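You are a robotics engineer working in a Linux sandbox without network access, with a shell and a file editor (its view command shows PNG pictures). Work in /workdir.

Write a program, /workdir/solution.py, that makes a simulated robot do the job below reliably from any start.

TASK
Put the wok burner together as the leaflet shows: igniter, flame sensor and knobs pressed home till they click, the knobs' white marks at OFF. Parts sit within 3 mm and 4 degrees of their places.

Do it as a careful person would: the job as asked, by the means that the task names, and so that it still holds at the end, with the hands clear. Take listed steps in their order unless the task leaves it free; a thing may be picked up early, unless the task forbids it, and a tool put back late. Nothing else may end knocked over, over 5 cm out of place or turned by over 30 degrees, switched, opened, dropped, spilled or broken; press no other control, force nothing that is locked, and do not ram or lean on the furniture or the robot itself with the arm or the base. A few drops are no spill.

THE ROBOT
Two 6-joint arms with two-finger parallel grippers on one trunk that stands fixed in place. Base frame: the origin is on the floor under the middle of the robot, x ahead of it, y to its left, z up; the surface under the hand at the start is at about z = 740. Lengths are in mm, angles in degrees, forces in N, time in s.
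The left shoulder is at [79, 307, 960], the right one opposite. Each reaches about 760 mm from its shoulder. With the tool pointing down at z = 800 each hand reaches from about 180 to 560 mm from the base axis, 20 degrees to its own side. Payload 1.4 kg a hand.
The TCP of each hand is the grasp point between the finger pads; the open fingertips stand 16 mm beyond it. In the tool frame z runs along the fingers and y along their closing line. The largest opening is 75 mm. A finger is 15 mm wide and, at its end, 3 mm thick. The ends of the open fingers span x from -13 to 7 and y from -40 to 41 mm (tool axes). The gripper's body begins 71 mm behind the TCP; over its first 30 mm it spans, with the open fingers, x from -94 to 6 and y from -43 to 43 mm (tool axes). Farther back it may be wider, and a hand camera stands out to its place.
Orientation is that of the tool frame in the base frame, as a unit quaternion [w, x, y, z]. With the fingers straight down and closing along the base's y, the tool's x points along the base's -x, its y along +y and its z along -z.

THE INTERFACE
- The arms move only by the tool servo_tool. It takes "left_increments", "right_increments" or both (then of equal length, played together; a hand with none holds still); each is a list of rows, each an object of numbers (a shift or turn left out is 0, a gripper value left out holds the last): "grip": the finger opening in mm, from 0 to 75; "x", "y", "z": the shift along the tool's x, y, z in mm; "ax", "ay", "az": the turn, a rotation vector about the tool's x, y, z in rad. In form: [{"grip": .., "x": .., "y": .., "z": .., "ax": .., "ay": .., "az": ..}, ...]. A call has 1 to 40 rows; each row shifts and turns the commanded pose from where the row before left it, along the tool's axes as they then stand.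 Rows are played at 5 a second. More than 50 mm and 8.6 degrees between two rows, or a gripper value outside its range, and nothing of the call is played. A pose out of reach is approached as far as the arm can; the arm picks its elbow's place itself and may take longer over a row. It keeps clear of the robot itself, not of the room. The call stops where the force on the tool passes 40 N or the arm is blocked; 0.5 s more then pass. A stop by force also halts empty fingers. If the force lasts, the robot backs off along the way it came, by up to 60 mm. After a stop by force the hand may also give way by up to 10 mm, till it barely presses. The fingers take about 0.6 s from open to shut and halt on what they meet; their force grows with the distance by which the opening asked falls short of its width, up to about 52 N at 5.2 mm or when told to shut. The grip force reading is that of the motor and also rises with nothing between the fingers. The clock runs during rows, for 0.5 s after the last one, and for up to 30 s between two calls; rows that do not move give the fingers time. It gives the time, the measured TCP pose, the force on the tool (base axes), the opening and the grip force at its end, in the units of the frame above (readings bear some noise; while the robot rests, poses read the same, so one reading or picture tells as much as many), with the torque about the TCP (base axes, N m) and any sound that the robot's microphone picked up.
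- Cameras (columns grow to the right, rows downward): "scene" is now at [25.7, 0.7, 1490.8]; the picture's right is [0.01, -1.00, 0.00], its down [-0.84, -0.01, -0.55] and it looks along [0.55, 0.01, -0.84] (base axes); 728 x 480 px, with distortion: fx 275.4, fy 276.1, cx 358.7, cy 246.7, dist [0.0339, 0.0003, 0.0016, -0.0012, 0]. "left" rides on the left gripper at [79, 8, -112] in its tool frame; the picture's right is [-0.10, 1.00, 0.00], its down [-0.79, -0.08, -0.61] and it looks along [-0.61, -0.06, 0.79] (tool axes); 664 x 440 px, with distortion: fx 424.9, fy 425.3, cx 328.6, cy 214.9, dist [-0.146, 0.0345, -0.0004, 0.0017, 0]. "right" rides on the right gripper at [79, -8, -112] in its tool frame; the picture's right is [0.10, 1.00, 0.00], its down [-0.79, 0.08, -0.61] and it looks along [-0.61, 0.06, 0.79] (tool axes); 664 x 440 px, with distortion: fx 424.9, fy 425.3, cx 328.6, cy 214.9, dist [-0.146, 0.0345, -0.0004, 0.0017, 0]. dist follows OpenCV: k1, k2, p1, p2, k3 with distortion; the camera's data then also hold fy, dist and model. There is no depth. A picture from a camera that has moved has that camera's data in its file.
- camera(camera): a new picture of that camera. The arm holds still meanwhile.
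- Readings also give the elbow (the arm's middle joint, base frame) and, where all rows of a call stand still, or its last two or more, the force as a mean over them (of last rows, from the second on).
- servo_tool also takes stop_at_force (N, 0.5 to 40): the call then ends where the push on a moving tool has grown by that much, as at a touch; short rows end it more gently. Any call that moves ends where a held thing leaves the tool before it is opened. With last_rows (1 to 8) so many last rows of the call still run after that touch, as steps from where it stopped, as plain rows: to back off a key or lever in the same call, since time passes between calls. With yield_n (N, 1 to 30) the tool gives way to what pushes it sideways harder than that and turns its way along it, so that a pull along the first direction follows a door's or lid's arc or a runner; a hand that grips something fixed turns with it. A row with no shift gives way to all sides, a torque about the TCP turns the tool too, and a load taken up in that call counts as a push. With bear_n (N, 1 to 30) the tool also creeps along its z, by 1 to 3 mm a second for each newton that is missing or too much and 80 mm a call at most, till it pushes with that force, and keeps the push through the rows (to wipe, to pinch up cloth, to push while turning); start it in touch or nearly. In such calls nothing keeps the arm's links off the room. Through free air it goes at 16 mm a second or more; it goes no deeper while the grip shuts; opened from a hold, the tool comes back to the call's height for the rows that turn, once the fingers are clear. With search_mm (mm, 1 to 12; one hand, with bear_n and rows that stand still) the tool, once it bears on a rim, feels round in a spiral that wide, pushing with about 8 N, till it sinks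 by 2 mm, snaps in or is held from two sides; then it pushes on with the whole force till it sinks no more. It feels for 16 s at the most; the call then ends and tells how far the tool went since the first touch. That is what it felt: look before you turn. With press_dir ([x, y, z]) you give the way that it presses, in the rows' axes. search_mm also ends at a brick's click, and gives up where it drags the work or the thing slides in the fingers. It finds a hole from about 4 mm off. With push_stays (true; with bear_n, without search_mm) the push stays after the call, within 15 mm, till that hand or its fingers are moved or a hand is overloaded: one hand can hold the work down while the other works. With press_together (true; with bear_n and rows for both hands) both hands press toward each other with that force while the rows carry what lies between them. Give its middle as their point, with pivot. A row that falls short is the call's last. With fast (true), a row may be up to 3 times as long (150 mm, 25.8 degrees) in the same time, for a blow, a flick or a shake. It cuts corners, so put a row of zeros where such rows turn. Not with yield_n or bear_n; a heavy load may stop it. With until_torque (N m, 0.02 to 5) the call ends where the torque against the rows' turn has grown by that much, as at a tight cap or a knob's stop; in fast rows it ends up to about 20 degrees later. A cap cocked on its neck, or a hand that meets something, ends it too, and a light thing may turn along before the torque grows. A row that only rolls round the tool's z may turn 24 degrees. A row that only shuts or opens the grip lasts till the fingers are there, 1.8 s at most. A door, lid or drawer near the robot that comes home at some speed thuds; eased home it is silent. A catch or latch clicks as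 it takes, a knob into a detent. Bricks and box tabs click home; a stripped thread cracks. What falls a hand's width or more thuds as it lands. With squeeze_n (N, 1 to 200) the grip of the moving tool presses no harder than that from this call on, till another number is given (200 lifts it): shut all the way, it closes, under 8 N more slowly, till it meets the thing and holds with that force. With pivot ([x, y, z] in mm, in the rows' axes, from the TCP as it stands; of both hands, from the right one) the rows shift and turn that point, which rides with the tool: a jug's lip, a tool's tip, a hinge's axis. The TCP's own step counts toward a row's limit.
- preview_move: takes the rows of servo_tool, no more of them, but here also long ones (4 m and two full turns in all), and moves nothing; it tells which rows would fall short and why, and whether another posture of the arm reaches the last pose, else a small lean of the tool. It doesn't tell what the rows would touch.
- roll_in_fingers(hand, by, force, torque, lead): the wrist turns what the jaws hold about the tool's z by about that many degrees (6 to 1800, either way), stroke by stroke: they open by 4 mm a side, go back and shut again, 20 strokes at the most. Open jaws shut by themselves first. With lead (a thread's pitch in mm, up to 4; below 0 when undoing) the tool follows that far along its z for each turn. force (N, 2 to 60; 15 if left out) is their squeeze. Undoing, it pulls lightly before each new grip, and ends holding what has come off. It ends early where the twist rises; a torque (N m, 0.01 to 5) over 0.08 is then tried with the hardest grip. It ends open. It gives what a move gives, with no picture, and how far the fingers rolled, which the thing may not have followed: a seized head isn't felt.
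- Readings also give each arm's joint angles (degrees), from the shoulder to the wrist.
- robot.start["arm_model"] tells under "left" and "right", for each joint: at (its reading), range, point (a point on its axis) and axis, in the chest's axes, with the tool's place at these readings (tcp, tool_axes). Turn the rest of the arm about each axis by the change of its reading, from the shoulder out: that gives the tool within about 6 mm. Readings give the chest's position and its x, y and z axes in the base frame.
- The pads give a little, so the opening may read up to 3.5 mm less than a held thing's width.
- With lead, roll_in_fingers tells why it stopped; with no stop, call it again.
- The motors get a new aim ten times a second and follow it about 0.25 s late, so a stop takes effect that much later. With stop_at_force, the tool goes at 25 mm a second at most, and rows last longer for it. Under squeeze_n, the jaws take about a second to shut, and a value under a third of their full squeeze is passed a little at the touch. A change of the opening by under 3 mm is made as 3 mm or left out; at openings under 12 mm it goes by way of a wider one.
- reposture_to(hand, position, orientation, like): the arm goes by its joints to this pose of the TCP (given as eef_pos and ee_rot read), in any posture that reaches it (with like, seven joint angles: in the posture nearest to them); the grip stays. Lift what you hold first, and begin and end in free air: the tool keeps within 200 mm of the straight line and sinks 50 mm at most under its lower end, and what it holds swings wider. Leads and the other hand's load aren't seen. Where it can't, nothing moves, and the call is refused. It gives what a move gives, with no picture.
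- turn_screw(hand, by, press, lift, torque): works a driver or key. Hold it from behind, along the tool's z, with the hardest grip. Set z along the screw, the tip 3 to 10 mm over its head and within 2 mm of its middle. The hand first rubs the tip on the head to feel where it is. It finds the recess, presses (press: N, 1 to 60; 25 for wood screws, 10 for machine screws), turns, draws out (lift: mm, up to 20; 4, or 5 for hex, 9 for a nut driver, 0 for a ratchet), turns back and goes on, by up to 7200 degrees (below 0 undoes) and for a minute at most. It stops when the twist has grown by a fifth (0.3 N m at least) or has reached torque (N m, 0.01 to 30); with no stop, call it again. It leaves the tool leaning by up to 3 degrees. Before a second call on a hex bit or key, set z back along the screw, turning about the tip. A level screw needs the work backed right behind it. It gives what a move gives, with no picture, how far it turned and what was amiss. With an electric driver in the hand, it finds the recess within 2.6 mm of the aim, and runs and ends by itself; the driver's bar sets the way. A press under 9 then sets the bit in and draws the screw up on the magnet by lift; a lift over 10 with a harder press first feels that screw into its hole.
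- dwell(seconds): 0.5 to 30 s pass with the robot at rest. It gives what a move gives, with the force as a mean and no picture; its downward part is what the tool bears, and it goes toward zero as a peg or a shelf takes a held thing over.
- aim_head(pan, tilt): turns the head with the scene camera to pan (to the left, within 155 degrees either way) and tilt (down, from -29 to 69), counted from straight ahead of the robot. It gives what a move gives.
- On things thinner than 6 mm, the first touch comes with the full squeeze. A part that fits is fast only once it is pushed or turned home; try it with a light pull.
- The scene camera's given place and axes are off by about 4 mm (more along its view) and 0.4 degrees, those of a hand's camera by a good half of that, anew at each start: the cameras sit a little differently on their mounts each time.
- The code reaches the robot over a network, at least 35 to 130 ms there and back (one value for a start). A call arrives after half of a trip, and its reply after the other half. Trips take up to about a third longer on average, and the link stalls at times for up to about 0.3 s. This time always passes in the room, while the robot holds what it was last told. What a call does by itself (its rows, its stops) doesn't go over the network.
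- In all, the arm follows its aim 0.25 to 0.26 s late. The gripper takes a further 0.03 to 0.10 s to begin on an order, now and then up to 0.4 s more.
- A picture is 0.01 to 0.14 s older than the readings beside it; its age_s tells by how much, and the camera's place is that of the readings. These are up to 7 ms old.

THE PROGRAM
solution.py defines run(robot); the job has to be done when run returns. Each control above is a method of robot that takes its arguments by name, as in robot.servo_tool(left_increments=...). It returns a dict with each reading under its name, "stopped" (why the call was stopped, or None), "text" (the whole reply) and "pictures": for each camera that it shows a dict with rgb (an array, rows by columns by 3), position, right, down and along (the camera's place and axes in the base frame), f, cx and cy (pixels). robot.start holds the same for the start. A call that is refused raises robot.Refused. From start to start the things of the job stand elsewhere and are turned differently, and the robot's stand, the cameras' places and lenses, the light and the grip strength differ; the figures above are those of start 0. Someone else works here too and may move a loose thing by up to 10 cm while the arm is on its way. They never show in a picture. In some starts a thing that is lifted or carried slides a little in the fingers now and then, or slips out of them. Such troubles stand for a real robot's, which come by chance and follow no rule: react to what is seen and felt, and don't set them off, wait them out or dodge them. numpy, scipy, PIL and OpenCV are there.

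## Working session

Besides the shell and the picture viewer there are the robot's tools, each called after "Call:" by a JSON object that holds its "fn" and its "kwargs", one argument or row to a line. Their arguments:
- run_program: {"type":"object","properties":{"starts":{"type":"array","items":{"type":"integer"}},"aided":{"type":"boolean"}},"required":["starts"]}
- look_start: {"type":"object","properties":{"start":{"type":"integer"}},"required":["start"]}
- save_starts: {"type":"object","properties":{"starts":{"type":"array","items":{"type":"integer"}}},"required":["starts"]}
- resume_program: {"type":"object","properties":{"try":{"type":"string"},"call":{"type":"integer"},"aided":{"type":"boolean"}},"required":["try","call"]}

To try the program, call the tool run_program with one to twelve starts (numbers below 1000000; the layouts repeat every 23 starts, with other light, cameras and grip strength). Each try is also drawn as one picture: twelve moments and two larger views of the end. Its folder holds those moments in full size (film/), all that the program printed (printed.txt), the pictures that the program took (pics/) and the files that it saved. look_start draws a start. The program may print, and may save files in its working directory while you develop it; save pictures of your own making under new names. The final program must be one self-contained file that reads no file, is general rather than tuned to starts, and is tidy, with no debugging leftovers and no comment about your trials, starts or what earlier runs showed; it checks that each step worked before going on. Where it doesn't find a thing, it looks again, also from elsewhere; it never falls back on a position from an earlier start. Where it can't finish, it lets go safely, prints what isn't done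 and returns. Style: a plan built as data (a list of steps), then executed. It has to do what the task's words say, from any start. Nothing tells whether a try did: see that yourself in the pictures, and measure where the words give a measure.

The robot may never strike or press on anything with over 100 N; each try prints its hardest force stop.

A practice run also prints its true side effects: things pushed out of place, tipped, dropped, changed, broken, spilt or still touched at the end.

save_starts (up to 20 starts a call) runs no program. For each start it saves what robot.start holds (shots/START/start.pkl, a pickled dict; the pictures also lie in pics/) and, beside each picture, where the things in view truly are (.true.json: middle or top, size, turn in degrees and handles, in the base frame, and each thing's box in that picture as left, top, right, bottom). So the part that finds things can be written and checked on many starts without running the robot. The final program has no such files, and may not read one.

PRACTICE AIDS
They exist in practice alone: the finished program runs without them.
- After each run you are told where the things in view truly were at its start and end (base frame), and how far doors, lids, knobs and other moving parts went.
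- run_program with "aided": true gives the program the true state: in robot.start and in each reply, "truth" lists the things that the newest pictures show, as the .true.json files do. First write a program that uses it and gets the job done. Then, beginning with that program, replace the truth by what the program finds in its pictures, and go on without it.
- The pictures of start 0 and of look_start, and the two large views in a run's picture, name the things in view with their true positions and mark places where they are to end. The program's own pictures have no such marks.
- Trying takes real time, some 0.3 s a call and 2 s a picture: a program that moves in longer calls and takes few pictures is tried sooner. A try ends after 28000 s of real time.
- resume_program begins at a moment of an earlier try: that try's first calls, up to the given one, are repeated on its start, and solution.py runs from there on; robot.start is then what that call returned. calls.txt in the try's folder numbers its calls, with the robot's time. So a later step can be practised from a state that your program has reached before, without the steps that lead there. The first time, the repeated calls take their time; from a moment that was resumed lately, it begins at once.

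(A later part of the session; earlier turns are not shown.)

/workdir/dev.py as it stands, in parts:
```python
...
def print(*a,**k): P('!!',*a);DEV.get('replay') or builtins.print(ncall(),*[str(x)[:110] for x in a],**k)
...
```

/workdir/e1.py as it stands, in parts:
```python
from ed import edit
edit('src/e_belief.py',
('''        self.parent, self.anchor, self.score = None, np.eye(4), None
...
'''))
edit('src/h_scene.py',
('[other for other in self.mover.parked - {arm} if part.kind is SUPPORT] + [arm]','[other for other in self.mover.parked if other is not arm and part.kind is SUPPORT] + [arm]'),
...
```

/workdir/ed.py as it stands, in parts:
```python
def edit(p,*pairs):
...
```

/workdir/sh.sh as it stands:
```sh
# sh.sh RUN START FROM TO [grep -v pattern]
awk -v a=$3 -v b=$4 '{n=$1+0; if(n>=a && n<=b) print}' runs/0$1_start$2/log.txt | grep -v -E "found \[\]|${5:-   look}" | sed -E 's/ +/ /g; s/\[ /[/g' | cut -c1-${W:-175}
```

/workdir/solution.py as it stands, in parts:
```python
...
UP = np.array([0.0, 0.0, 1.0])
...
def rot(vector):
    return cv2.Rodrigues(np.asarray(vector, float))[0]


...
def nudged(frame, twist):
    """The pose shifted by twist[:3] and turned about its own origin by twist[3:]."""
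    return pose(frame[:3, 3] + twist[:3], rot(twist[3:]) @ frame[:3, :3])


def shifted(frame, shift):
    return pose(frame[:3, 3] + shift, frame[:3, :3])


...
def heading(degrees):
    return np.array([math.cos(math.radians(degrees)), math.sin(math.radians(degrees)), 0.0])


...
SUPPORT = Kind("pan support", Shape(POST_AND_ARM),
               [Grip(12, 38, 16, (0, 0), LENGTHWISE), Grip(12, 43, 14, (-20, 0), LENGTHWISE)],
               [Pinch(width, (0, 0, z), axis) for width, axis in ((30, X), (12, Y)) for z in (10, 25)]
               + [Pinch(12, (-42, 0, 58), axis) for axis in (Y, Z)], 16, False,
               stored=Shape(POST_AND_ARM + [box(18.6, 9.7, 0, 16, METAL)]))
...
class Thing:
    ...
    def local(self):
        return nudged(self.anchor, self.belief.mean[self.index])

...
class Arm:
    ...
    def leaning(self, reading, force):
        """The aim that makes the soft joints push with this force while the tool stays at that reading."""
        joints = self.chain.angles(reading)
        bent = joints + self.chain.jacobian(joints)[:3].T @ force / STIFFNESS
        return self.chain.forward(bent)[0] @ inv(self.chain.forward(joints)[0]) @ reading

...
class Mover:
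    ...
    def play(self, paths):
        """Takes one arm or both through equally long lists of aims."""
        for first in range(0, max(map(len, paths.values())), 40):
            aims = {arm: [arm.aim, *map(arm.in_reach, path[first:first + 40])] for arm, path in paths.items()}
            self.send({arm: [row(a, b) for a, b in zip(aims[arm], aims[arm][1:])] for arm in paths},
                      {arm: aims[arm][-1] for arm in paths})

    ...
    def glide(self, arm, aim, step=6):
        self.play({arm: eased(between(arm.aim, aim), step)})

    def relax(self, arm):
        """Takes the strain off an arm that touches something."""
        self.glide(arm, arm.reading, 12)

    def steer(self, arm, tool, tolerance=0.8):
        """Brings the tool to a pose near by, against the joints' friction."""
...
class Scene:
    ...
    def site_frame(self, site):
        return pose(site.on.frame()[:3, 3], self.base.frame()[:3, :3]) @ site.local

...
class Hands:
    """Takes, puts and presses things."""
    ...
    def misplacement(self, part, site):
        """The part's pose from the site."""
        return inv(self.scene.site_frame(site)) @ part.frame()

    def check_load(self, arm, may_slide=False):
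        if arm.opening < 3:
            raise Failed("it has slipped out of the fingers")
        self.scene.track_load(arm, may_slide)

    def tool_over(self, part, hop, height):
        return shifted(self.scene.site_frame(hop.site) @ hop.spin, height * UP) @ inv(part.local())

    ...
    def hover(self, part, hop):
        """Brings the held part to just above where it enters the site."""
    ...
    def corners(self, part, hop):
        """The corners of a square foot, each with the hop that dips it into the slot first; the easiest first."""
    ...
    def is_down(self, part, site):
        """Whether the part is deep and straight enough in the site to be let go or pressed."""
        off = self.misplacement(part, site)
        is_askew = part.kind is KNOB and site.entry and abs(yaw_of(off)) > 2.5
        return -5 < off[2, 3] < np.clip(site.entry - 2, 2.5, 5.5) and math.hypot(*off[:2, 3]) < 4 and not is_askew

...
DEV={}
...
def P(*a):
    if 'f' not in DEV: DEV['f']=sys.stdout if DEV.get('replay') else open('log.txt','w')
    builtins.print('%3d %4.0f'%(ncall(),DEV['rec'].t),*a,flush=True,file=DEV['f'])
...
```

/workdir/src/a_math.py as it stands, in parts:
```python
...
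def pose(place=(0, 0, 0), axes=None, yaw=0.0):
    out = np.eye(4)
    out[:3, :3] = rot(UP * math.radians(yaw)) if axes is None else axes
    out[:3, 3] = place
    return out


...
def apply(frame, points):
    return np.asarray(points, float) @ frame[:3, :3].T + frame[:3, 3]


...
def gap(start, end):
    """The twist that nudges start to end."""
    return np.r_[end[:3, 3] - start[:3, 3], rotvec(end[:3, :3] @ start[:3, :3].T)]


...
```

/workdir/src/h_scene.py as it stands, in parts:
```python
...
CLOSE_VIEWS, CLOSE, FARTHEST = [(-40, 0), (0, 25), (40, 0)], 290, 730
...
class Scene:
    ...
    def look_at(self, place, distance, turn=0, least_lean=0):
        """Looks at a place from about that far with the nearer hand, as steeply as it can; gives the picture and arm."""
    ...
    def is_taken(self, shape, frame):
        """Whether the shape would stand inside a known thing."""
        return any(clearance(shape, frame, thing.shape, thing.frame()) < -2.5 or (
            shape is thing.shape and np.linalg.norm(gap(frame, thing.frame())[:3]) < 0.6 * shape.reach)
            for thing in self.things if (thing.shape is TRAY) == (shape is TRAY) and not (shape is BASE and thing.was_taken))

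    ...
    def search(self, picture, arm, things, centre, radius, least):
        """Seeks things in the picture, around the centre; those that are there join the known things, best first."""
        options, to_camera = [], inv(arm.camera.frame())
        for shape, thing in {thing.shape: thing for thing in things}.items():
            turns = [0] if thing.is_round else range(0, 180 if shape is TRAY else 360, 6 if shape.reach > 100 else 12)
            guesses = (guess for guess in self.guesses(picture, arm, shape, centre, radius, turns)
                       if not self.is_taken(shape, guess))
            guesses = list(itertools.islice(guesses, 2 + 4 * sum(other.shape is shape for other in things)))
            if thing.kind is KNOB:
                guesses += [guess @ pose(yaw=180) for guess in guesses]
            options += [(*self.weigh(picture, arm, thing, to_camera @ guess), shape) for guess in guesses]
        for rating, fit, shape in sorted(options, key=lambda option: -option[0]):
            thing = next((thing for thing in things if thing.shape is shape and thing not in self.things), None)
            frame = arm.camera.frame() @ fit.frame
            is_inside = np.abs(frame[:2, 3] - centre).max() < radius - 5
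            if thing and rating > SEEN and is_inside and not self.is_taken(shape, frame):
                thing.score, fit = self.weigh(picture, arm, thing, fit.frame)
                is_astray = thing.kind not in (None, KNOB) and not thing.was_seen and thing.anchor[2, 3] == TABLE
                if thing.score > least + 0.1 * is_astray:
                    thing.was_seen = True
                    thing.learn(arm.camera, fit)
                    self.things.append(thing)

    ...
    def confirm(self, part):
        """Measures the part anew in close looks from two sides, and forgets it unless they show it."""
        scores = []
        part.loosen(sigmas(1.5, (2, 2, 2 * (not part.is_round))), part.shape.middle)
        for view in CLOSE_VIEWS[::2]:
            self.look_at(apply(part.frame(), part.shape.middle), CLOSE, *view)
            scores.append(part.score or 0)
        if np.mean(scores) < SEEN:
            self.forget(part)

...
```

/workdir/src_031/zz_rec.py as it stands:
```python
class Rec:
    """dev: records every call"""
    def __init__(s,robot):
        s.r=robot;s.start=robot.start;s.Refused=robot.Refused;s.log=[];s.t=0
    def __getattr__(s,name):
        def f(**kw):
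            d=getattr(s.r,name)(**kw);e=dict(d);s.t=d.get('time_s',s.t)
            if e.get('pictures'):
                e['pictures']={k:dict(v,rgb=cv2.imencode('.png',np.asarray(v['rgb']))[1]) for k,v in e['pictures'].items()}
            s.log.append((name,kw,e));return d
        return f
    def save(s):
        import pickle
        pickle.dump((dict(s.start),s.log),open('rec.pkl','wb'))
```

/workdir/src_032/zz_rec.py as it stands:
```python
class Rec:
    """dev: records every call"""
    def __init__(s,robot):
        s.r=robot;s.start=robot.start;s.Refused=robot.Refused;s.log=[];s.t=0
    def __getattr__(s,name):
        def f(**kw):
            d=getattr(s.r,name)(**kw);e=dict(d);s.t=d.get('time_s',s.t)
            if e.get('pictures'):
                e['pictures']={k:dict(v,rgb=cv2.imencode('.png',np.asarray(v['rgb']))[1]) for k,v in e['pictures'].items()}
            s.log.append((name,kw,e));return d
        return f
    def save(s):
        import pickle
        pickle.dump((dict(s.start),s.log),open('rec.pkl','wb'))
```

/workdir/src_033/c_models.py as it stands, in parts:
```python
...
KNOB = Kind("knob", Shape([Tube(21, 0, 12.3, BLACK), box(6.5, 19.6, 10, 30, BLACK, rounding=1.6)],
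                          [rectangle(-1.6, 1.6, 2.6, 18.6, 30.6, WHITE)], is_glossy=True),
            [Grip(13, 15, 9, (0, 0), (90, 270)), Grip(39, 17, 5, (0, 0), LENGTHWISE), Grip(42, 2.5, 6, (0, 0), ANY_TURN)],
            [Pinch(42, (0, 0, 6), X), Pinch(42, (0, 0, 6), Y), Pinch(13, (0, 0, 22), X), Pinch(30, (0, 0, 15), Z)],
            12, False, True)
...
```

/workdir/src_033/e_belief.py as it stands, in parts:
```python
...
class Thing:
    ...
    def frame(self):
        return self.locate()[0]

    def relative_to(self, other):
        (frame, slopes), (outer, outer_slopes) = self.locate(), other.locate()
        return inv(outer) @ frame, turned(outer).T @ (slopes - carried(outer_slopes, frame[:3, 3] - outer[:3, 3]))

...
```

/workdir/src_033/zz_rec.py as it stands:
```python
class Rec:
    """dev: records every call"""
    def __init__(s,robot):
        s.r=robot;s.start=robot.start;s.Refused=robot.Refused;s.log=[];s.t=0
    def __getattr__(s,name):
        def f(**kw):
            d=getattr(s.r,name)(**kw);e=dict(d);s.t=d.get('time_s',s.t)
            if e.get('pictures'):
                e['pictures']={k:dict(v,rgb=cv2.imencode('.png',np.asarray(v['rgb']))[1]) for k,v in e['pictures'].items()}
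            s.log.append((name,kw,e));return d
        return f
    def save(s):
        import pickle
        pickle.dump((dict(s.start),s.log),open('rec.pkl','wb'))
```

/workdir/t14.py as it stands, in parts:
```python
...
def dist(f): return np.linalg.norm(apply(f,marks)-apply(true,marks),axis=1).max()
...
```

View /workdir/tmp/a.png

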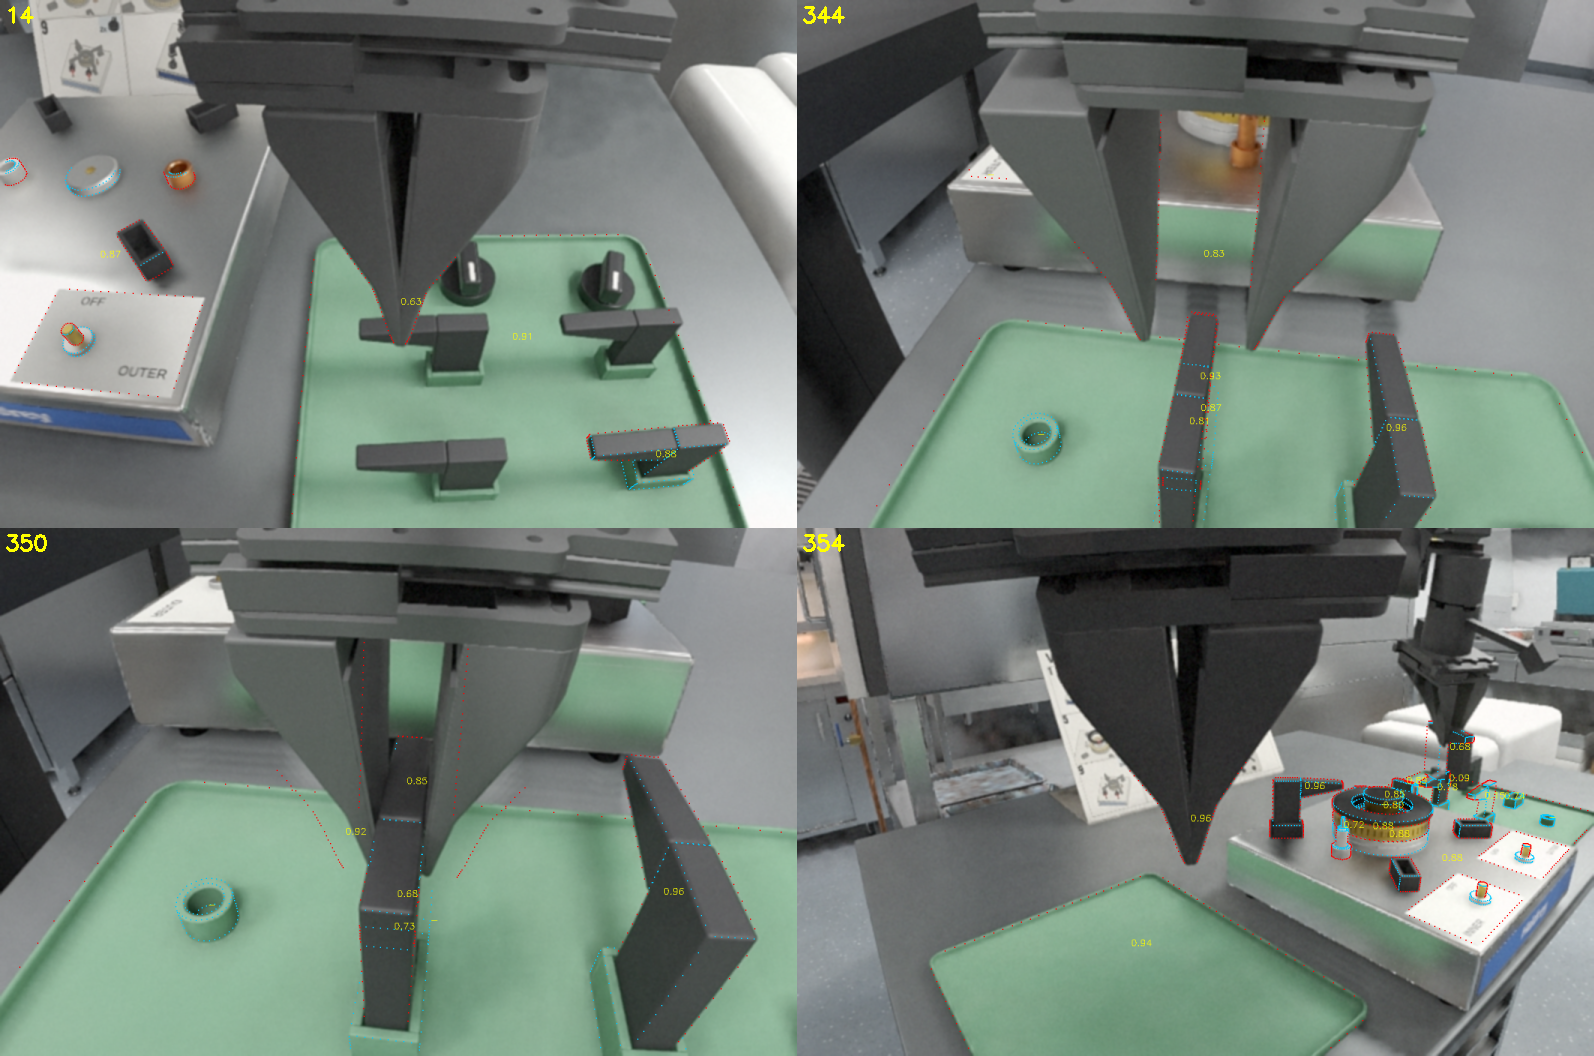

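```bash
cd /workdir; cat src/b_solids.py; sed -n 20,90p src/a_math.py
```

```text
# ---------------------------------------------------------------- solids and their edges

BLACK, WARM, GREEN, WHITE, METAL, HIDDEN = range(6)


def edge_rows(points, along, face_a, face_b, rounding, look):
    """Edge samples: point, direction, normals of the two faces, rounding radius, look."""
    count = len(points)
    columns = [np.broadcast_to(v, (count, 3)) for v in (points, along, face_a, face_b)]
    return np.c_[np.hstack(columns), np.full(count, rounding), np.full(count, look)]


def spread(length):
    count = int(3 + 1.31 * math.sqrt(length))
    return (np.arange(count)[:, None] + 0.5) / count


class Tube:
    """An upright cylinder, hollow if it has a bore."""

    def __init__(self, radius, low, high, look, bore=0.0, at=(0, 0), rounding=0.8):
        self.radius, self.low, self.high, self.bore = radius, low, high, bore
        self.look, self.rounding, self.at = look, rounding, np.array([*at, 0.0])

    def edges(self):
        rows = []
        for radius, side in ((self.radius, 1), (self.bore, -1)):
            if radius:
                turn = 2 * np.pi * spread(50 * radius)
                out = np.c_[np.cos(turn), np.sin(turn), 0 * turn]
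                for height, face in ((self.high, UP), (self.low, -UP)):
                    rows.append(edge_rows(self.at + radius * out + height * UP, np.cross(UP, out),
                                          side * out, face, self.rounding, self.look))
        return np.vstack(rows)

    def flanks(self, eye):
        """The two lines where the wall turns away from the eye."""
        towards = (eye - self.at) * [1, 1, 0]
        cosine = min(self.radius / max(np.linalg.norm(towards), 1e-6), 0.999)
        towards = unit(towards)
        heights = self.low + 1 + (self.high - self.low - 2) * spread(self.high - self.low)
        rows = []
        for side in (1, -1):
            out = cosine * towards + side * math.sqrt(1 - cosine ** 2) * np.cross(UP, towards)
            rows.append(edge_rows(self.at + self.radius * out + heights * UP, UP, unit(out + 0.2 * towards),
                                  unit(out - 0.2 * towards), 0.0, self.look))
        return np.vstack(rows)

    def blocks(self, points, eye):
        """Which lines from the points to the eye pass through the solid."""
        start, way = points - self.at, eye - points
        rise = np.where(np.abs(way[:, 2]) < 1e-6, 1e-6, way[:, 2])
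        ends = np.sort((np.array([self.low, self.high]) - start[:, 2:]) / rise[:, None], axis=1).clip(0, 1)
        a, b, c = (way[:, :2] ** 2).sum(1) + 1e-9, (start * way)[:, :2].sum(1), (start[:, :2] ** 2).sum(1)
        t = np.c_[ends, np.clip(-b / a, ends[:, 0], ends[:, 1])]
        square = a[:, None] * t * t + 2 * b[:, None] * t + c[:, None]
        return (ends[:, 1] > ends[:, 0]) & (square.min(1) < self.radius ** 2) & (square.max(1) > self.bore ** 2)

    def distance(self, points):
        local = points - self.at
        radial = np.hypot(local[:, 0], local[:, 1])
        sideways = np.maximum(radial - self.radius, self.bore - radial if self.bore else -np.inf)
        return np.maximum(sideways, np.maximum(local[:, 2] - self.high, self.low - local[:, 2]))


class Hull:
    """A convex solid around some corners."""

    def __init__(self, corners, look, rounding=0.8):
        self.corners, self.look, self.rounding = np.asarray(corners, float), look, rounding
        self.hull = ConvexHull(self.corners)
        self.planes = self.hull.equations[np.unique(self.hull.equations.round(4), axis=0, return_index=True)[1]]

    def edges(self):
        rows = {}
        for face, corners in enumerate(self.hull.simplices):
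            for k, other in enumerate(self.hull.neighbors[face]):
                one, two = self.hull.equations[[face, other], :3]
                ends = tuple(sorted(np.delete(corners, k)))
                if one @ two < 0.995:
                    a, b = self.corners[list(ends)]
                    points = a + (b - a) * (0.06 + 0.88 * spread(np.linalg.norm(b - a)))
                    rows[ends] = edge_rows(points, unit(b - a), one, two, self.rounding, self.look)
        return np.vstack([rows[ends] for ends in sorted(rows)])

    def blocks(self, points, eye):
        height = points @ self.planes[:, :3].T + self.planes[:, 3]
        slope = (eye - points) @ self.planes[:, :3].T
        cross = -height / np.where(np.abs(slope) < 1e-9, 1e-9, slope)
        return np.where(slope < -1e-9, cross, 0).max(1).clip(0) < np.where(slope >= -1e-9, cross, 1).min(1).clip(None, 1)

    def distance(self, points):
        return (points @ self.planes[:, :3].T + self.planes[:, 3]).max(1)


def box(half_x, half_y, low, high, look, frame=np.eye(4), rounding=0.8):
    corners = list(itertools.product((-half_x, half_x), (-half_y, half_y), (low, high)))
    return Hull(apply(frame, corners), look, rounding)


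def stroke(corners, facing, look):
    """The border of a flat patch; seen from the side that it faces, the patch lies on the left."""
    corners, rows = np.asarray(corners, float), []
    for a, b in zip(corners, corners[1:]):
        along = unit(b - a)
        out = unit(np.cross(along, facing))
        points = a + (b - a) * (0.05 + 0.9 * spread(np.linalg.norm(b - a)))
        rows.append(edge_rows(points, along, unit(0.01 * out + facing), unit(0.01 * out - facing), 0.0, look))
    return np.vstack(rows)


def rectangle(x0, x1, y0, y1, height, look):
    return stroke([(x, y, height) for x, y in ((x0, y0), (x1, y0), (x1, y1), (x0, y1), (x0, y0))], UP, look)


Contour = namedtuple("Contour", "place along out look is_outline")


class Shape:
    """Solids and painted borders that belong together, true to within `tolerance`. Glossy walls mirror the tray."""

    def __init__(self, solids, borders=(), tolerance=0.15, is_glossy=False):
        self.solids, self.tolerance, self.is_glossy = solids, tolerance, is_glossy
        shown = [solid for solid in solids if solid.look != HIDDEN]
        self.tubes = [solid for solid in shown if isinstance(solid, Tube) and solid.high - solid.low > 4]
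        self.rows = np.vstack([solid.edges() for solid in shown] + list(borders))
        self.points = np.vstack([solid.edges() for solid in solids] + list(borders))[:, :3]
        self.middle = (self.points.min(0) + self.points.max(0)) / 2
        self.reach = np.linalg.norm(self.points - self.middle, axis=1).max() + 3
        self.top = self.points[:, 2].max()

    def contour(self, frame, others=()):
        """The edge points that an eye at the origin sees of the shape at `frame`, among other placed shapes."""
        eye = inv(frame)[:3, 3]
        rows = np.vstack([self.rows] + [tube.flanks(eye) for tube in self.tubes])
        point, along, one, two = (rows[:, k:k + 3] for k in (0, 3, 6, 9))
        sight, look = unit(eye - point), rows[:, 13].astype(int)
        facing = np.c_[(one * sight).sum(1), (two * sight).sum(1)]
        is_outline = facing.min(1) < 0.08
        middle, out = unit(one + two), unit(np.cross(along, sight))
        out *= np.where((out * middle).sum(1) < 0, -1, 1)[:, None]
        bulge = np.where(is_outline[:, None], out, middle)
        place = point + rows[:, 12:13] * (bulge - middle / np.maximum((one * middle).sum(1), 0.3)[:, None])
        before, beside = apply(frame, point + 0.5 * bulge + 0.8 * sight), apply(frame, point + 1.5 * out)
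        keep = np.flatnonzero((facing.max(1) > 0.03) & (np.abs((along * sight).sum(1)) < 0.95))
        for other, other_frame in [(self, frame), *others]:
            back = inv(other_frame)
            keep = keep[~other.blocks(apply(back, before[keep]), back[:3, 3])]
            is_outline[keep] &= ~other.blocks(apply(back, 3 * beside[keep]), back[:3, 3], look[keep])
        return Contour(apply(frame, place[keep]), along[keep] @ frame[:3, :3].T, out[keep] @ frame[:3, :3].T,
                       look[keep], (is_outline & (look != METAL))[keep])

    def blocks(self, points, eye, looks=None):
        """Which lines from the points to the eye meet a solid (of their own look, if looks are given)."""
        way = eye - points
        t = (((self.middle - points) * way).sum(1) / (way * way).sum(1)).clip(0, 1)
        near = np.linalg.norm(points + t[:, None] * way - self.middle, axis=1) < self.reach
        out = np.zeros(len(points), bool)
        for solid in self.solids:
            asked = near if looks is None else near & (looks == solid.look)
            if asked.any():
                out[asked] |= solid.blocks(points[asked], eye)
        return out

    def distance(self, points):
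        return min(solid.distance(points).min() for solid in self.solids)


def clearance(shape, frame, other, other_frame):
    """Roughly the gap between two placed shapes; below zero where they overlap."""
    relative = inv(other_frame) @ frame
    apart = np.linalg.norm(apply(relative, shape.middle) - other.middle) - shape.reach - other.reach
    if apart > 10:
        return apart
    return min(other.distance(apply(relative, shape.points)), shape.distance(apply(inv(relative), other.points)))


    """A step did not work out."""


# ---------------------------------------------------------------- poses

def rot(vector):
    return cv2.Rodrigues(np.asarray(vector, float))[0]


def rotvec(matrix):
    return Rotation.from_matrix(matrix[:3, :3]).as_rotvec()


def pose(place=(0, 0, 0), axes=None, yaw=0.0):
    out = np.eye(4)
    out[:3, :3] = rot(UP * math.radians(yaw)) if axes is None else axes
    out[:3, 3] = place
    return out


def inv(frame):
    axes = frame[:3, :3].T
    return pose(-axes @ frame[:3, 3], axes)


def apply(frame, points):
    return np.asarray(points, float) @ frame[:3, :3].T + frame[:3, 3]


def nudged(frame, twist):
    """The pose shifted by twist[:3] and turned about its own origin by twist[3:]."""
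    return pose(frame[:3, 3] + twist[:3], rot(twist[3:]) @ frame[:3, :3])


def shifted(frame, shift):
    return pose(frame[:3, 3] + shift, frame[:3, :3])


def gap(start, end):
    """The twist that nudges start to end."""
    return np.r_[end[:3, 3] - start[:3, 3], rotvec(end[:3, :3] @ start[:3, :3].T)]


def yaw_of(frame):
    return math.degrees(math.atan2(frame[1, 0], frame[0, 0]))


def tilt_of(frame):
    return math.degrees(math.acos(np.clip(frame[2, 2], -1, 1)))


def wrap(degrees):
    return (degrees + 180) % 360 - 180


def heading(degrees):
    return np.array([math.cos(math.radians(degrees)), math.sin(math.radians(degrees)), 0.0])


def unit(vectors):
    return vectors / np.maximum(np.linalg.norm(vectors, axis=-1, keepdims=True), 1e-9)


def tool_pose(place, yaw, lean):
    """Fingers down, leaning by `lean` degrees towards the heading `yaw`, closing level."""
    axes = rot(UP * math.radians(yaw)) @ rot([0, -math.radians(lean), 0]) @ np.diag([-1.0, 1.0, -1.0])
    return pose(place, axes)
```

```bash
cd /workdir; python - <<'EOF'
from ed import edit
edit('src/h_scene.py',
('''            shape is thing.shape and np.linalg.norm(gap(frame, thing.frame())[:3]) < 0.6 * shape.reach)
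''','''            shape is thing.shape and math.dist(apply(frame, shape.middle), thing.middle()) < 0.6 * shape.reach)
'''),
('''            if thing.kind is KNOB:
                guesses += [guess @ pose(yaw=180) for guess in guesses]
''','''            if thing.kind and not thing.is_round:
                guesses += [guess @ pose(shape.middle * (2, 2, 0), yaw=180) for guess in guesses]
'''),
('self.look_at(apply(part.frame(), part.shape.middle), CLOSE, *view)','self.look_at(part.middle(), CLOSE, *view)'))
edit('src/e_belief.py',
('''    def relative_to(self, other):
''','''    def middle(self):
        return apply(self.frame(), self.shape.middle)

    def relative_to(self, other):
'''))
EOF
cat runs/033_start111/printed.txt | cut -c1-150; grep -n "TAKE\|!!" runs/033_start111/log.txt | cut -c1-130 | tail -22
```

```text
623 Trying to fit the pan support: it does not go in.
638 Trying to fit the pan support: a move was stopped in row 4 (right hand): the held thing left the tool; the com
862 The burner is put together.
69:101  240 TAKE flaor [ 388. -255.  744.] right w 12 lean 15 last [72. 30. 70.] cost 7
92:140  299 TAKE burdy [589. 338. 744.] left w 22 lean 20 last [ 0. 30. 70.] cost 7
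112:170  348 TAKE outwn [429. 344. 744.] left w 14 lean 10 last [ 0.  0. 16.] cost 5
132:198  389 TAKE outng [513. 464. 744.] left w 21 lean 5 last [ 0.  0. 10.] cost 5
160:239  473 TAKE innwn [621. 472. 744.] left w 38 lean 30 last [ 0.  0. 16.] cost 9
180:262  512 TAKE innap [398. 481. 744.] left w 42 lean 15 last [ 0.  0. 21.] cost 5
200:290  555 TAKE panrt [ 533. -303.  744.] right w 12 lean 10 stop [108.  30.  70.] cost 17
221:326  620 TAKE panrt [465. -20. 808.] left w 12 lean 25 last [-74. 104.  70.] cost 8
245:359  677 TAKE panrt [ 458. -301.  744.] right w 12 lean 10 stop [108.  30.  70.] cost 17
300:429  786 TAKE panrt [467. -18. 808.] left w 12 lean 25 last [ 74. 104.  70.] cost 7
324:466  846 TAKE panrt [ 461. -181.  744.] right w 12 lean 15 stop [ 74. -44.  70.] cost 15
348:495  902 TAKE panrt [396.  15. 809.] left w 12 lean 15 last [-74. -44.  70.] cost 7
372:529  962 TAKE panrt [ 537. -183.  744.] right w 12 lean 15 last [ 74. -44.  70.] cost 7
457:623 1120 !! Trying to fit the pan support: it does not go in.
458:625 1126 TAKE panrt [ 537. -184.  744.] right w 12 lean 30 last [ 74. -44.  70.] cost 12
466:638 1148 !! Trying to fit the pan support: a move was stopped in row 4 (right hand): the held thing left the tool; the command
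471:645 1166 TAKE panrt [ 540. -182.  740.] right w 12 lean 5 last [ 74. -44.  70.] cost 16
495:682 1246 TAKE knoob [ 620. -208.  743.] right w 42 lean 25 stop [108.  30.  70.] cost 18
515:715 1308 TAKE knoob [470. -18. 810.] left w 13 lean 20 last [ -55. -110.   74.] cost 9
538:747 1368 TAKE knoob [ 699. -176.  738.] right w 42 lean 45 stop [108.  30.  70.] cost 25
558:774 1420 TAKE knoob [471. -18. 810.] right w 13 lean 15 last [  55. -110.   74.] cost 9
609:862 1573 !! The burner is put together.
```

```bash
cd /workdir; W=170 bash sh.sh 33 111 529 623 "look\|sink r\|sink l" | head -50; python ev.py 33 111; W=170 bash sh.sh 33 111 545 562 XXX | grep "sink"
```

```text
529 962 look r f0.96 tray0.90 tray0.93 base0.90 panrt0.97 flaor0.75 panrt0.95 panrt0.78 knoob0.91 panrt0.83 outwn0.92 innap0.78 burdy0.87 outng0.81 knoob0.88
529 962 released [0.2 -0.7 -1.1] tilt 1.3 yaw -0.3 TRUE [400 157 843] y137 t0
529 962 TAKE panrt [537. -183. 744.] right w 12 lean 15 last [74. -44. 70.] cost 7
534 976 look r f0.86 tray0.93 base0.83 panrt0.86 knoob0.92 knoob0.90
535 979 steer err [-0.9 0.6 -2. -0.1 0.7 -0.2] lag [-1.7 1.3 0.1]
536 979 look r f0.84 tray0.94 panrt0.85 knoob0.94 knoob0.91
538 982 steer err [0. -0.4 1.4 0.2 -0.3 0.1] lag [-1.9 1.4 -1.9]
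540 984 look r f0.84 tray0.93 panrt0.89 knoob0.93
540 984 held: opening 11.7 vs plan [1.1 0.7 1.4] tilt 1.2 yaw 0.0
543 992 look l f0.96 tray0.92 tray0.81 base0.93 igner0.64 panrt0.96 panrt0.89 panrt0.91 knoob0.81 panrt0.94 outwn0.88 burdy0.81 outng0.76 knoob0.95
544 992 look r f0.84 tray0.94 base0.90 panrt0.96 flaor0.69 panrt0.89 panrt0.94 outwn0.78 burdy0.85 outng0.85
544 992 load [30.2 -0.1 53. ] open 11.7 sc 0.68 off [9.9 0.2 59.7] tilt 6.7 yaw 0.4 wt 7 TRUE [401 34 900] y-133 t7
545 996 steer err [0.8 -0.3 -2.3 -0.1 -0.1 0. ] lag [0.6 2.9 9.5]
546 996 look r f0.84 tray0.93 base0.85 panrt0.88 flaor0.80 panrt0.68 panrt0.96 outwn0.86 burdy0.80 outng0.96
546 996 load [30.3 0. 53. ] open 11.7 sc 0.88 off [6.2 -2.7 27.3] tilt 5.9 yaw 0.1 wt 6 TRUE [401 38 868] y-134 t6
547 998 steer err [0.2 -0.3 -1.4 -0.2 0.4 0. ] lag [1. 2.7 8.2]
547 998 sink [-1 1 0]
548 999 sink r lag [-0.2 2. 2.4] F [1.5 1.5 1.1] off [3.5 -2.8 16.3] tilt 5.2 yaw 0.0 TRUE [402 40 858] y-134 t6
549 1002 sink r lag [1.1 1.2 3.4] F [0.4 0.1 -0.8] off [4.6 17.5 15.1] tilt 3.8 yaw -1.2 TRUE [416 26 856] y-135 t4
550 1005 sink r lag [-0.2 7.1 6.7] F [-3.9 -4.8 -2.8] off [-20.3 10.8 16.7] tilt 1.8 yaw -0.3 TRUE [426 46 859] y-134 t2
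551 1007 sink r lag [-7.2 -2.6 -10.4] F [2. 1.8 3.5] off [-20.8 10. 18. ] tilt 4.3 yaw -0.2 TRUE [423 47 861] y-134 t4
552 1010 sink r lag [-10.2 -1.5 -12.1] F [-0.4 -3.3 1.9] off [-14.7 6.5 17.7] tilt 3.3 yaw 0.0 TRUE [417 45 861] y-134 t3
553 1010 look r f0.84 tray0.94 base0.85 panrt0.92 flaor0.81 panrt0.88 panrt0.94 outwn0.85 burdy0.82 outng0.91
553 1010 load [30.2 0.3 53. ] open 11.7 sc 0.85 off [-14. 7.8 16.7] tilt 3.5 yaw 0.1 wt 3 TRUE [417 45 861] y-134 t3
556 1014 look l f0.96 tray0.90 tray0.80 base0.93 igner0.62 panrt0.96 panrt0.85 panrt0.91 knoob0.81 panrt0.94 outwn0.91 burdy0.85 outng0.77 knoob0.94
557 1014 look r f0.84 tray0.92 tray0.71 base0.87 panrt0.96 flaor0.70 panrt0.85 panrt0.94 outwn0.85 burdy0.84 outng0.87
557 1014 load [30.1 0.4 53. ] open 11.7 sc 0.72 off [10.2 3.3 60. ] tilt 6.1 yaw 0.6 wt 6 TRUE [399 35 900] y-134 t7
558 1018 steer err [-0.3 -0.1 0.7 0.3 -0.4 0.3] lag [0.6 2.6 7.6]
559 1018 look r f0.84 tray0.91 tray0.46 base0.89 panrt0.94 flaor0.75 panrt0.72 panrt0.91 outwn0.89 burdy0.87 outng0.95
559 1018 load [30.2 0.4 53. ] open 11.7 sc 0.86 off [5.5 2.9 25.1] tilt 6.2 yaw -0.5 wt 6 TRUE [403 38 866] y-135 t7
561 1020 steer err [0.2 0.1 1.1 0.1 0.2 0. ] lag [1. 2.7 10.5]
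561 1020 sink [-1 -1 0]
562 1022 sink r lag [-0.7 2. 3.8] F [1.2 1.4 -0.1] off [3.8 2.4 17. ] tilt 5.6 yaw -0.1 TRUE [403 39 858] y-134 t6
563 1024 sink r lag [-0.7 3.6 6.2] F [0. -0.8 -1.7] off [3.5 -19.2 14.5] tilt 3.9 yaw 1.2 TRUE [388 52 855] y-133 t4
564 1027 sink r lag [3. 1.6 8.1] F [5.1 5.3 1.9] off [-22.4 -9.1 17.5] tilt 3.0 yaw 0.7 TRUE [411 62 859] y-133 t3
565 1030 sink r lag [-5.2 -4.5 -7. ] F [2.1 2.1 3.9] off [-21.9 -8.5 17.9] tilt 4.9 yaw 0.5 TRUE [410 59 862] y-133 t4
566 1033 sink r lag [-0.4 -3.8 -8.3] F [0.1 2.2 1.7] off [-9.2 -5.8 17.7] tilt 2.9 yaw 0.2 TRUE [404 49 860] y-134 t2
567 1033 look r f0.84 tray0.92 base0.85 panrt0.94 flaor0.75 panrt0.86 panrt0.93 outwn0.88 burdy0.81 outng0.87
567 1033 load [29.7 0.3 53. ] open 11.7 sc 0.91 off [-8.4 -6.1 16.4] tilt 3.3 yaw 0.5 wt 3 TRUE [404 49 860] y-134 t2
570 1037 look l f0.95 tray0.91 tray0.83 base0.92 igner0.67 panrt0.96 panrt0.91 panrt0.91 knoob0.81 panrt0.92 outwn0.93 burdy0.89 outng0.78 knoob0.89
571 1037 look r f0.84 tray0.94 tray0.85 base0.88 panrt0.96 flaor0.73 panrt0.91 panrt0.94 panrt0.83 outwn0.76 burdy0.84 outng0.82
571 1037 load [29.9 0.3 53. ] open 11.7 sc 0.70 off [10.2 -0.6 62.6] tilt 6.3 yaw 0.3 wt 6 TRUE [400 34 903] y-134 t7
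573 1042 steer err [-0.8 0.7 1.7 0.1 0. 0.1] lag [0.6 2.8 11.4]
574 1042 look r f0.84 tray0.92 base0.84 panrt0.88 flaor0.78 panrt0.70 panrt0.93 outwn0.85 burdy0.85 outng0.95
574 1042 load [30.2 0.4 52.9] open 11.7 sc 0.87 off [5.7 -1. 23.5] tilt 5.9 yaw 0.1 wt 6 TRUE [403 37 864] y-134 t6
580 1048 steer err [0.5 -0.2 0.2 -0. 0. 0.1] lag [0.3 2.9 9. ]
580 1048 sink [-1 1 0]
581 1049 sink r lag [-1.1 3.1 2.3] F [2.5 2.2 1. ] off [4.8 -3.1 17.1] tilt 5.6 yaw 0.1 TRUE [402 39 858] y-134 t6
582 1052 sink r lag [2.5 -1. 2.2] F [-2.3 -2.8 -2.6] off [5.1 13.6 17. ] tilt 4.3 yaw -0.6 TRUE [412 29 858] y-135 t5
583 1055 sink r lag [0. 5.1 6.6] F [3.7 3.6 -1.2] off [-20.8 7.8 17.2] tilt 2.5 yaw -0.4 TRUE [425 49 859] y-134 t2
033_start111 863
   637 stopped in row 4 (right hand): the held thing left the tool; t from [ 537 -169  808] to [ 534 -171  875] pan support [535.0, -148.0, 786.0] ->[([534.0, -148.0, 777.0], -90.0, 0), ([534.0, -148.0, 790.0], -90.0, 0), ([402.0, 37.0, 905.0], -134.0, 5)]
547 998 sink [-1 1 0]
548 999 sink r lag [-0.2 2. 2.4] F [1.5 1.5 1.1] off [3.5 -2.8 16.3] tilt 5.2 yaw 0.0 TRUE [402 40 858] y-134 t6
549 1002 sink r lag [1.1 1.2 3.4] F [0.4 0.1 -0.8] off [4.6 17.5 15.1] tilt 3.8 yaw -1.2 TRUE [416 26 856] y-135 t4
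550 1005 sink r lag [-0.2 7.1 6.7] F [-3.9 -4.8 -2.8] off [-20.3 10.8 16.7] tilt 1.8 yaw -0.3 TRUE [426 46 859] y-134 t2
551 1007 sink r lag [-7.2 -2.6 -10.4] F [2. 1.8 3.5] off [-20.8 10. 18. ] tilt 4.3 yaw -0.2 TRUE [423 47 861] y-134 t4
552 1010 sink r lag [-10.2 -1.5 -12.1] F [-0.4 -3.3 1.9] off [-14.7 6.5 17.7] tilt 3.3 yaw 0.0 TRUE [417 45 861] y-134 t3
561 1020 sink [-1 -1 0]
562 1022 sink r lag [-0.7 2. 3.8] F [1.2 1.4 -0.1] off [3.8 2.4 17. ] tilt 5.6 yaw -0.1 TRUE [403 39 858] y-134 t6
```

```bash
cd /workdir; cat > t27.py <<'EOF'
import re,glob,sys
import numpy as np
rows=[]
for f in sorted(sum([glob.glob(f'runs/0{r}_start*/log.txt') for r in sys.argv[1:]],[])):
    L=[l for l in open(f) if ' look ' not in l]
    for i,l in enumerate(L):
        if re.search(r'sink \[',l):
            st=L[i-1];S=[]
            for m in L[i+1:i+7]:
                if re.search(r'sink [lr] lag',m): S.append(m)
                else: break
            if len(S)<4: continue
            num=lambda s,k:np.array(re.search(k+r' \[([^\]]*)\]',s)[1].split(),float)
            lag0=num(st,'lag') if 'lag' in st else np.zeros(3)
            o=[num(s,'off') for s in S];ok=o[-1][2]<5.5 and np.hypot(*o[-1][:2])<4
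            rows.append((f[5:-8],l.split()[0],ok,len(S),lag0[2]-num(S[0],'lag')[2],o[0],o[1],o[2],num(S[0],'F')[2]))
print(len(rows),sum(r[2] for r in rows))
np.set_printoptions(precision=1,suppress=True)
for r in rows:
    if not r[2] and '102' not in r[0]: print(r[0],r[1],'FAIL dlag %.1f'%r[4],r[5],r[6],r[7],r[8])
g=[r for r in rows if r[2]]
print('ok dlag',np.percentile([r[4] for r in g],[10,50,90]),'z0',np.percentile([r[5][2] for r in g],[10,50,90]),'n5',sum(r[3]==5 for r in g))
print('ok but slid over in y',sum(abs(r[6][1])>9 for r in g),'in x',sum(abs(r[7][0])>9 for r in g))
EOF
python t27.py 31 32 33
```

```text
162 126
031_start100 430 FAIL dlag 6.5 [-4.1 -2.  15.7] [-5.1 20.2 15.6] [17.9  7.6 25. ] -1.1
031_start100 481 FAIL dlag 5.5 [ 4.8  2.2 16.4] [ 4.9 -2.4 16.9] [-21.   -2.7  18. ] -1.7
031_start87 348 FAIL dlag 5.2 [-4.   2.6 15. ] [-4.6  0.1 15.1] [10.8 -4.1 16.5] 0.6
031_start88 411 FAIL dlag 10.8 [ 5.   3.1 21.3] [ 3.9 -1.6  9.3] [ 2.2 -0.7  8.8] 4.0
031_start88 513 FAIL dlag 7.5 [-5.4 -1.8 16.3] [-7.2 23.  14.6] [14.7  9.7 25.8] -2.4
031_start88 528 FAIL dlag 8.8 [ 4.9  2.6 16.8] [ 5.6 -2.7 14.9] [ 3.  -1.4 14.5] 0.5
031_start88 548 FAIL dlag 6.7 [-4.2 -0.9 15.5] [-4.   2.9 15.8] [16.2  7.9 22.5] -1.4
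031_start88 562 FAIL dlag 7.7 [ 5.4  0.9 15.7] [ 6.5 -3.2 15.6] [ 3.1 -2.  14.8] 1.0
031_start90 422 FAIL dlag 6.0 [-4.2 -1.9 15.1] [-3.   3.8 14.3] [17.1  8.  21.5] -1.3
031_start93 383 FAIL dlag 6.4 [-4.3 -1.9 16.5] [-4.  13.7 16.9] [12.7 16.2 13.1] 0.4
031_start96 336 FAIL dlag 5.1 [-4.9 -0.2 15. ] [-4.9 -3.  14.8] [14.4 -6.9 15.8] -2.0
032_start105 398 FAIL dlag 6.6 [-4.4 -1.2 16.7] [-4.1  3.4 15.8] [14.7  9.4 19.5] -3.0
032_start107 422 FAIL dlag 5.6 [ 5.6 -1.9 15.7] [ 6.7  2.7 15. ] [-16.7   4.5  22.7] -1.2
032_start110 330 FAIL dlag 6.3 [-5.2  3.4 16. ] [ -2.8 -22.1  18.9] [12.7 -4.9 19.4] -0.9
033_start103 390 FAIL dlag 8.5 [ 4.8  3.4 17. ] [ 4.7 -2.  15.6] [ 2.2  0.6 15.3] 0.6
033_start103 404 FAIL dlag 7.5 [ 5.3 -0.6 16.1] [ 5.7  2.7 15.9] [ 1.7  1.7 15.8] 0.4
033_start106 401 FAIL dlag 8.3 [-3.3 -2.8 15.9] [-4.2  3.2 15.2] [13.8  6.8 22.3] 0.6
033_start107 405 FAIL dlag 5.2 [ 4.7 -1.9 15.8] [ 5.2  2.4 14.2] [-19.    1.1  22. ] 1.1
033_start111 547 FAIL dlag 5.8 [ 3.5 -2.8 16.3] [ 4.6 17.5 15.1] [-20.3  10.8  16.7] 1.1
033_start111 561 FAIL dlag 6.7 [ 3.8  2.4 17. ] [  3.5 -19.2  14.5] [-22.4  -9.1  17.5] -0.1
033_start111 580 FAIL dlag 6.7 [ 4.8 -3.1 17.1] [ 5.1 13.6 17. ] [-20.8   7.8  17.2] 1.0
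033_start111 594 FAIL dlag 5.6 [ 4.2  2.6 16. ] [  2.4 -19.9  15. ] [-22.  -10.8  16.5] 0.5
033_start116 451 FAIL dlag 5.9 [ 4.8  2.3 16.4] [ 5.1 -1.9 14.7] [-13.2  -4.3  20.4] 2.5
ok dlag [4.3 6.  9.4] z0 [14.8 16.4 17.1] n5 18
ok but slid over in y 6 in x 6
```

```bash
cd /workdir; cat mkres.py mk.sh; ls exp*.py 2>/dev/null; ls runs/033_start111/job* runs/033_start103/job* runs/031_start88/job* | tr '\n' ' '; grep -n "TAKE panrt" runs/031_start88/log.txt runs/033_start103/log.txt runs/031_start100/log.txt | cut -c1-140
```

```text
# python mkres.py JOB.pkl [exp.py]: dev solution that goes on from a saved job (use resume_program at that call)
import sys,base64,os
os.system('cat src/[a-y]_*.py src/zz_rec.py dev.py > solution.py')
with open('solution.py','a') as f:
    f.write('STATE=%r\n'%base64.b64encode(open(sys.argv[1],'rb').read()))
    f.write('''
def experiment(job):
    global Job,build_plan
    plan=build_plan(job);first=2+len(job.fitted)
    build_plan=lambda _:plan[first:];Job=type('Job',(),{'__init__':lambda s,r:None,'__module__':job.__class__.__module__})
    class Same(job.__class__):
        def __new__(c,r): return job
    Job=job.__class__;new,init=Job.__new__,Job.__init__
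    Job.__new__=staticmethod(lambda c,*a:job if a else object.__new__(c));Job.__init__=lambda s,r:None
    _run0(DEV['rec'])
_run0=_run
def _run(rec):
    job,DEV['call0']=loads(base64.b64decode(STATE));DEV['job']=job
    for a in job.mover.arms:
        if not hasattr(a,'swivel'): a.swivel=0;a.slack=np.zeros(6)
    if not hasattr(job.mover,'middle'): job.mover.middle=np.mean([t.frame()[1,3] for t in job.scene.trays]);job.mover.parked=set()
    experiment(job)
''')
    if len(sys.argv)>2: f.write(open(sys.argv[2]).read())
os.system('python -m pyflakes solution.py 2>/dev/null | grep -v redefin | head')
cat src/[a-y]_*.py src/zz_rec.py dev.py > solution.py; python -m pyflakes solution.py 2>/dev/null | head; python -c "exec(open('solution.py').read())"
runs/031_start88/job_0069.pkl runs/031_start88/job_0111.pkl runs/031_start88/job_0154.pkl runs/031_start88/job_0189.pkl runs/031_start88/job_0217.pkl runs/031_start88/job_0245.pkl runs/031_start88/job_0264.pkl runs/031_start88/job_0300.pkl runs/031_start88/job_0330.pkl runs/031_start88/job_0437.pkl runs/031_start88/job_0597.pkl runs/031_start88/job_0630.pkl runs/031_start88/job_0682.pkl runs/031_start88/job_0744.pkl runs/031_start88/job_0776.pkl runs/031_start88/job_0832.pkl runs/031_start88/job_0888.pkl runs/033_start103/job_0066.pkl runs/033_start103/job_0104.pkl runs/033_start103/job_0137.pkl runs/033_start103/job_0169.pkl runs/033_start103/job_0203.pkl runs/033_start103/job_0236.pkl runs/033_start103/job_0274.pkl runs/033_start103/job_0305.pkl runs/033_start103/job_0338.pkl runs/033_start103/job_0432.pkl runs/033_start103/job_0491.pkl runs/033_start103/job_0519.pkl runs/033_start103/job_0548.pkl runs/033_start103/job_0611.pkl runs/033_start111/job_0070.pkl runs/033_start111/job_0101.pkl runs/033_start111/job_0140.pkl runs/033_start111/job_0170.pkl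 runs/033_start111/job_0198.pkl runs/033_start111/job_0228.pkl runs/033_start111/job_0262.pkl runs/033_start111/job_0290.pkl runs/033_start111/job_0359.pkl runs/033_start111/job_0466.pkl runs/033_start111/job_0529.pkl runs/033_start111/job_0625.pkl runs/033_start111/job_0639.pkl runs/033_start111/job_0682.pkl runs/033_start111/job_0747.pkl runs/033_start111/job_0805.pkl runs/031_start88/log.txt:217:330  571 TAKE panrt [ 535. -300.  744.] right w 12 lean 10 stop [108.  30.  70.] cost 17
runs/031_start88/log.txt:255:385  657 TAKE panrt [467. -19. 808.] left w 12 lean 25 last [-74. 104.  70.] cost 8
runs/031_start88/log.txt:294:437  736 TAKE panrt [ 459. -299.  744.] right w 12 lean 10 stop [108.  30.  70.] cost 17
runs/031_start88/log.txt:315:476  798 TAKE panrt [465. -20. 808.] left w 12 lean 35 last [ 74. 104.  70.] cost 8
runs/031_start88/log.txt:401:597  980 TAKE panrt [468. -20. 810.] left w 12 lean 25 last [ 74. 104.  70.] cost 10
runs/031_start88/log.txt:425:630 1029 TAKE panrt [ 462. -178.  744.] right w 12 lean 15 stop [ 74. -44.  70.] cost 15
runs/031_start88/log.txt:449:662 1085 TAKE panrt [394.  16. 810.] left w 12 lean 15 last [-74. -44.  70.] cost 8
runs/031_start88/log.txt:462:688 1136 TAKE panrt [367.  33. 818.] right w 30 lean 105 stop [ 91. -89. 172.] cost 4
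runs/031_start88/log.txt:497:744 1250 TAKE panrt [ 536. -181.  744.] right w 12 lean 15 last [ 74. -44.  70.] cost 7
runs/033_start103/log.txt:204:305  541 TAKE panrt [ 392. -197.  744.] left w 12 lean 35 last [-74. 104.  70.] cost 10
runs/033_start103/log.txt:228:338  605 TAKE panrt [ 466. -197.  744.] right w 12 lean 15 stop [108.  30.  70.] cost 17
runs/033_start103/log.txt:249:365  652 TAKE panrt [460. -31. 809.] left w 12 lean 35 last [ 74. 104.  70.] cost 8
runs/033_start103/log.txt:303:432  756 TAKE panrt [ 390. -318.  744.] right w 12 lean 15 stop [ 74. -44.  70.] cost 15
runs/033_start103/log.txt:327:460  810 TAKE panrt [386.   1. 810.] left w 12 lean 15 last [-74. -44.  70.] cost 8
runs/033_start103/log.txt:351:491  864 TAKE panrt [ 465. -318.  744.] right w 12 lean 15 last [ 74. -44.  70.] cost 7
runs/031_start100/log.txt:212:308  539 TAKE panrt [ 416. -181.  744.] left w 12 lean 35 last [-74. 104.  70.] cost 12
runs/031_start100/log.txt:236:344  601 TAKE panrt [ 491. -182.  744.] right w 12 lean 10 stop [ 74. -44.  70.] cost 15
runs/031_start100/log.txt:260:379  660 TAKE panrt [353.  17. 810.] left w 12 lean 20 last [ 74. 104.  70.] cost 8
runs/031_start100/log.txt:273:405  711 TAKE panrt [356.  15. 812.] left w 12 lean 35 last [ 74. 104.  70.] cost 11
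runs/031_start100/log.txt:312:460  822 TAKE panrt [ 414. -301.  744.] right w 12 lean 15 stop [ 74. -44.  70.] cost 15
runs/031_start100/log.txt:351:508  902 TAKE panrt [354.  18. 810.] left w 12 lean 15 last [-74. -44.  70.] cost 7
runs/031_start100/log.txt:375:540  958 TAKE panrt [ 489. -303.  744.] right w 12 lean 5 last [ 74. -44.  70.] cost 7
```

```bash
cd /workdir; cat > exp_sink.py <<'EOF'

VAR={'A':(4,1,0,3.5),'B':(6,2.5,3,4),'C':(6,1,3,3.5),'D':(4,2.5,3,4)}
_put=Hands.put
def trial(s,part,hop,corner,dip,down,shift,rub):
    arm=hop.arm;mv=s.mover
    d=hop._replace(spin=pose(0.37*dip*UP-corner*(4,2.5,0),rot(math.radians(dip)*np.cross(UP,corner))))
    mv.steer(arm,s.tool_over(part,d,hop.site.entry+9),1.5);s.check_load(arm)
    mv.steer(arm,s.tool_over(part,d,hop.site.entry+3),0.7)
    axes=s.scene.site_frame(hop.site)[:3,:3]
    rim=shifted(arm.aim,(hop.site.entry-2-s.misplacement(part,hop.site)[2,3])*UP)
    bottom=nudged(arm.aim,gap(arm.frame(),s.tool_over(part,hop,-2)))
    o=[]
    for way in [0*UP,corner*(0,1,0),corner*(1,0.3,0)]:
        mv.glide(arm,arm.leaning(shifted(rim,shift*axes@way),rub*axes@way-down*UP),4);o.append(s.misplacement(part,hop.site)[:3,3])
    mv.glide(arm,arm.leaning(bottom,axes@corner),4);o.append(s.misplacement(part,hop.site)[:3,3]);first=s.is_down(part,hop.site)
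    if not first: mv.play({arm:[arm.leaning(bottom,1.5*heading(t)-3*UP) for t in range(0,400,40)]+[bottom]})
    ok=s.is_down(part,hop.site)
    mv.glide(arm,bottom,4) if ok else mv.relax(arm)
    mv.glide(arm,shifted(arm.aim,(hop.site.entry+16-s.misplacement(part,hop.site)[2,3])*UP),5)
    return ok,first,o
def put(s,part,hop):
    if part.kind is SUPPORT and hop.site.entry and hop.site.on is s.scene.base and not part.mishaps:
        DEV.update(hop=hop,part=part)
        cs=s.corners(part,hop)[:2];s.hover(part,cs[0][1])
        for corner,_ in cs:
            for v in np.random.permutation(list(VAR)):
                ok,first,o=trial(s,part,hop,corner,*VAR[v])
                P('TRIAL',v,int(ok),int(first),hop.arm.side[0],hop.site.local[:2,3].round(),corner[:2],*o)
    _put(s,part,hop)
Hands.put=put
EOF
bash mk.sh; cat exp_sink.py >> solution.py
```

```text
(no output)
```

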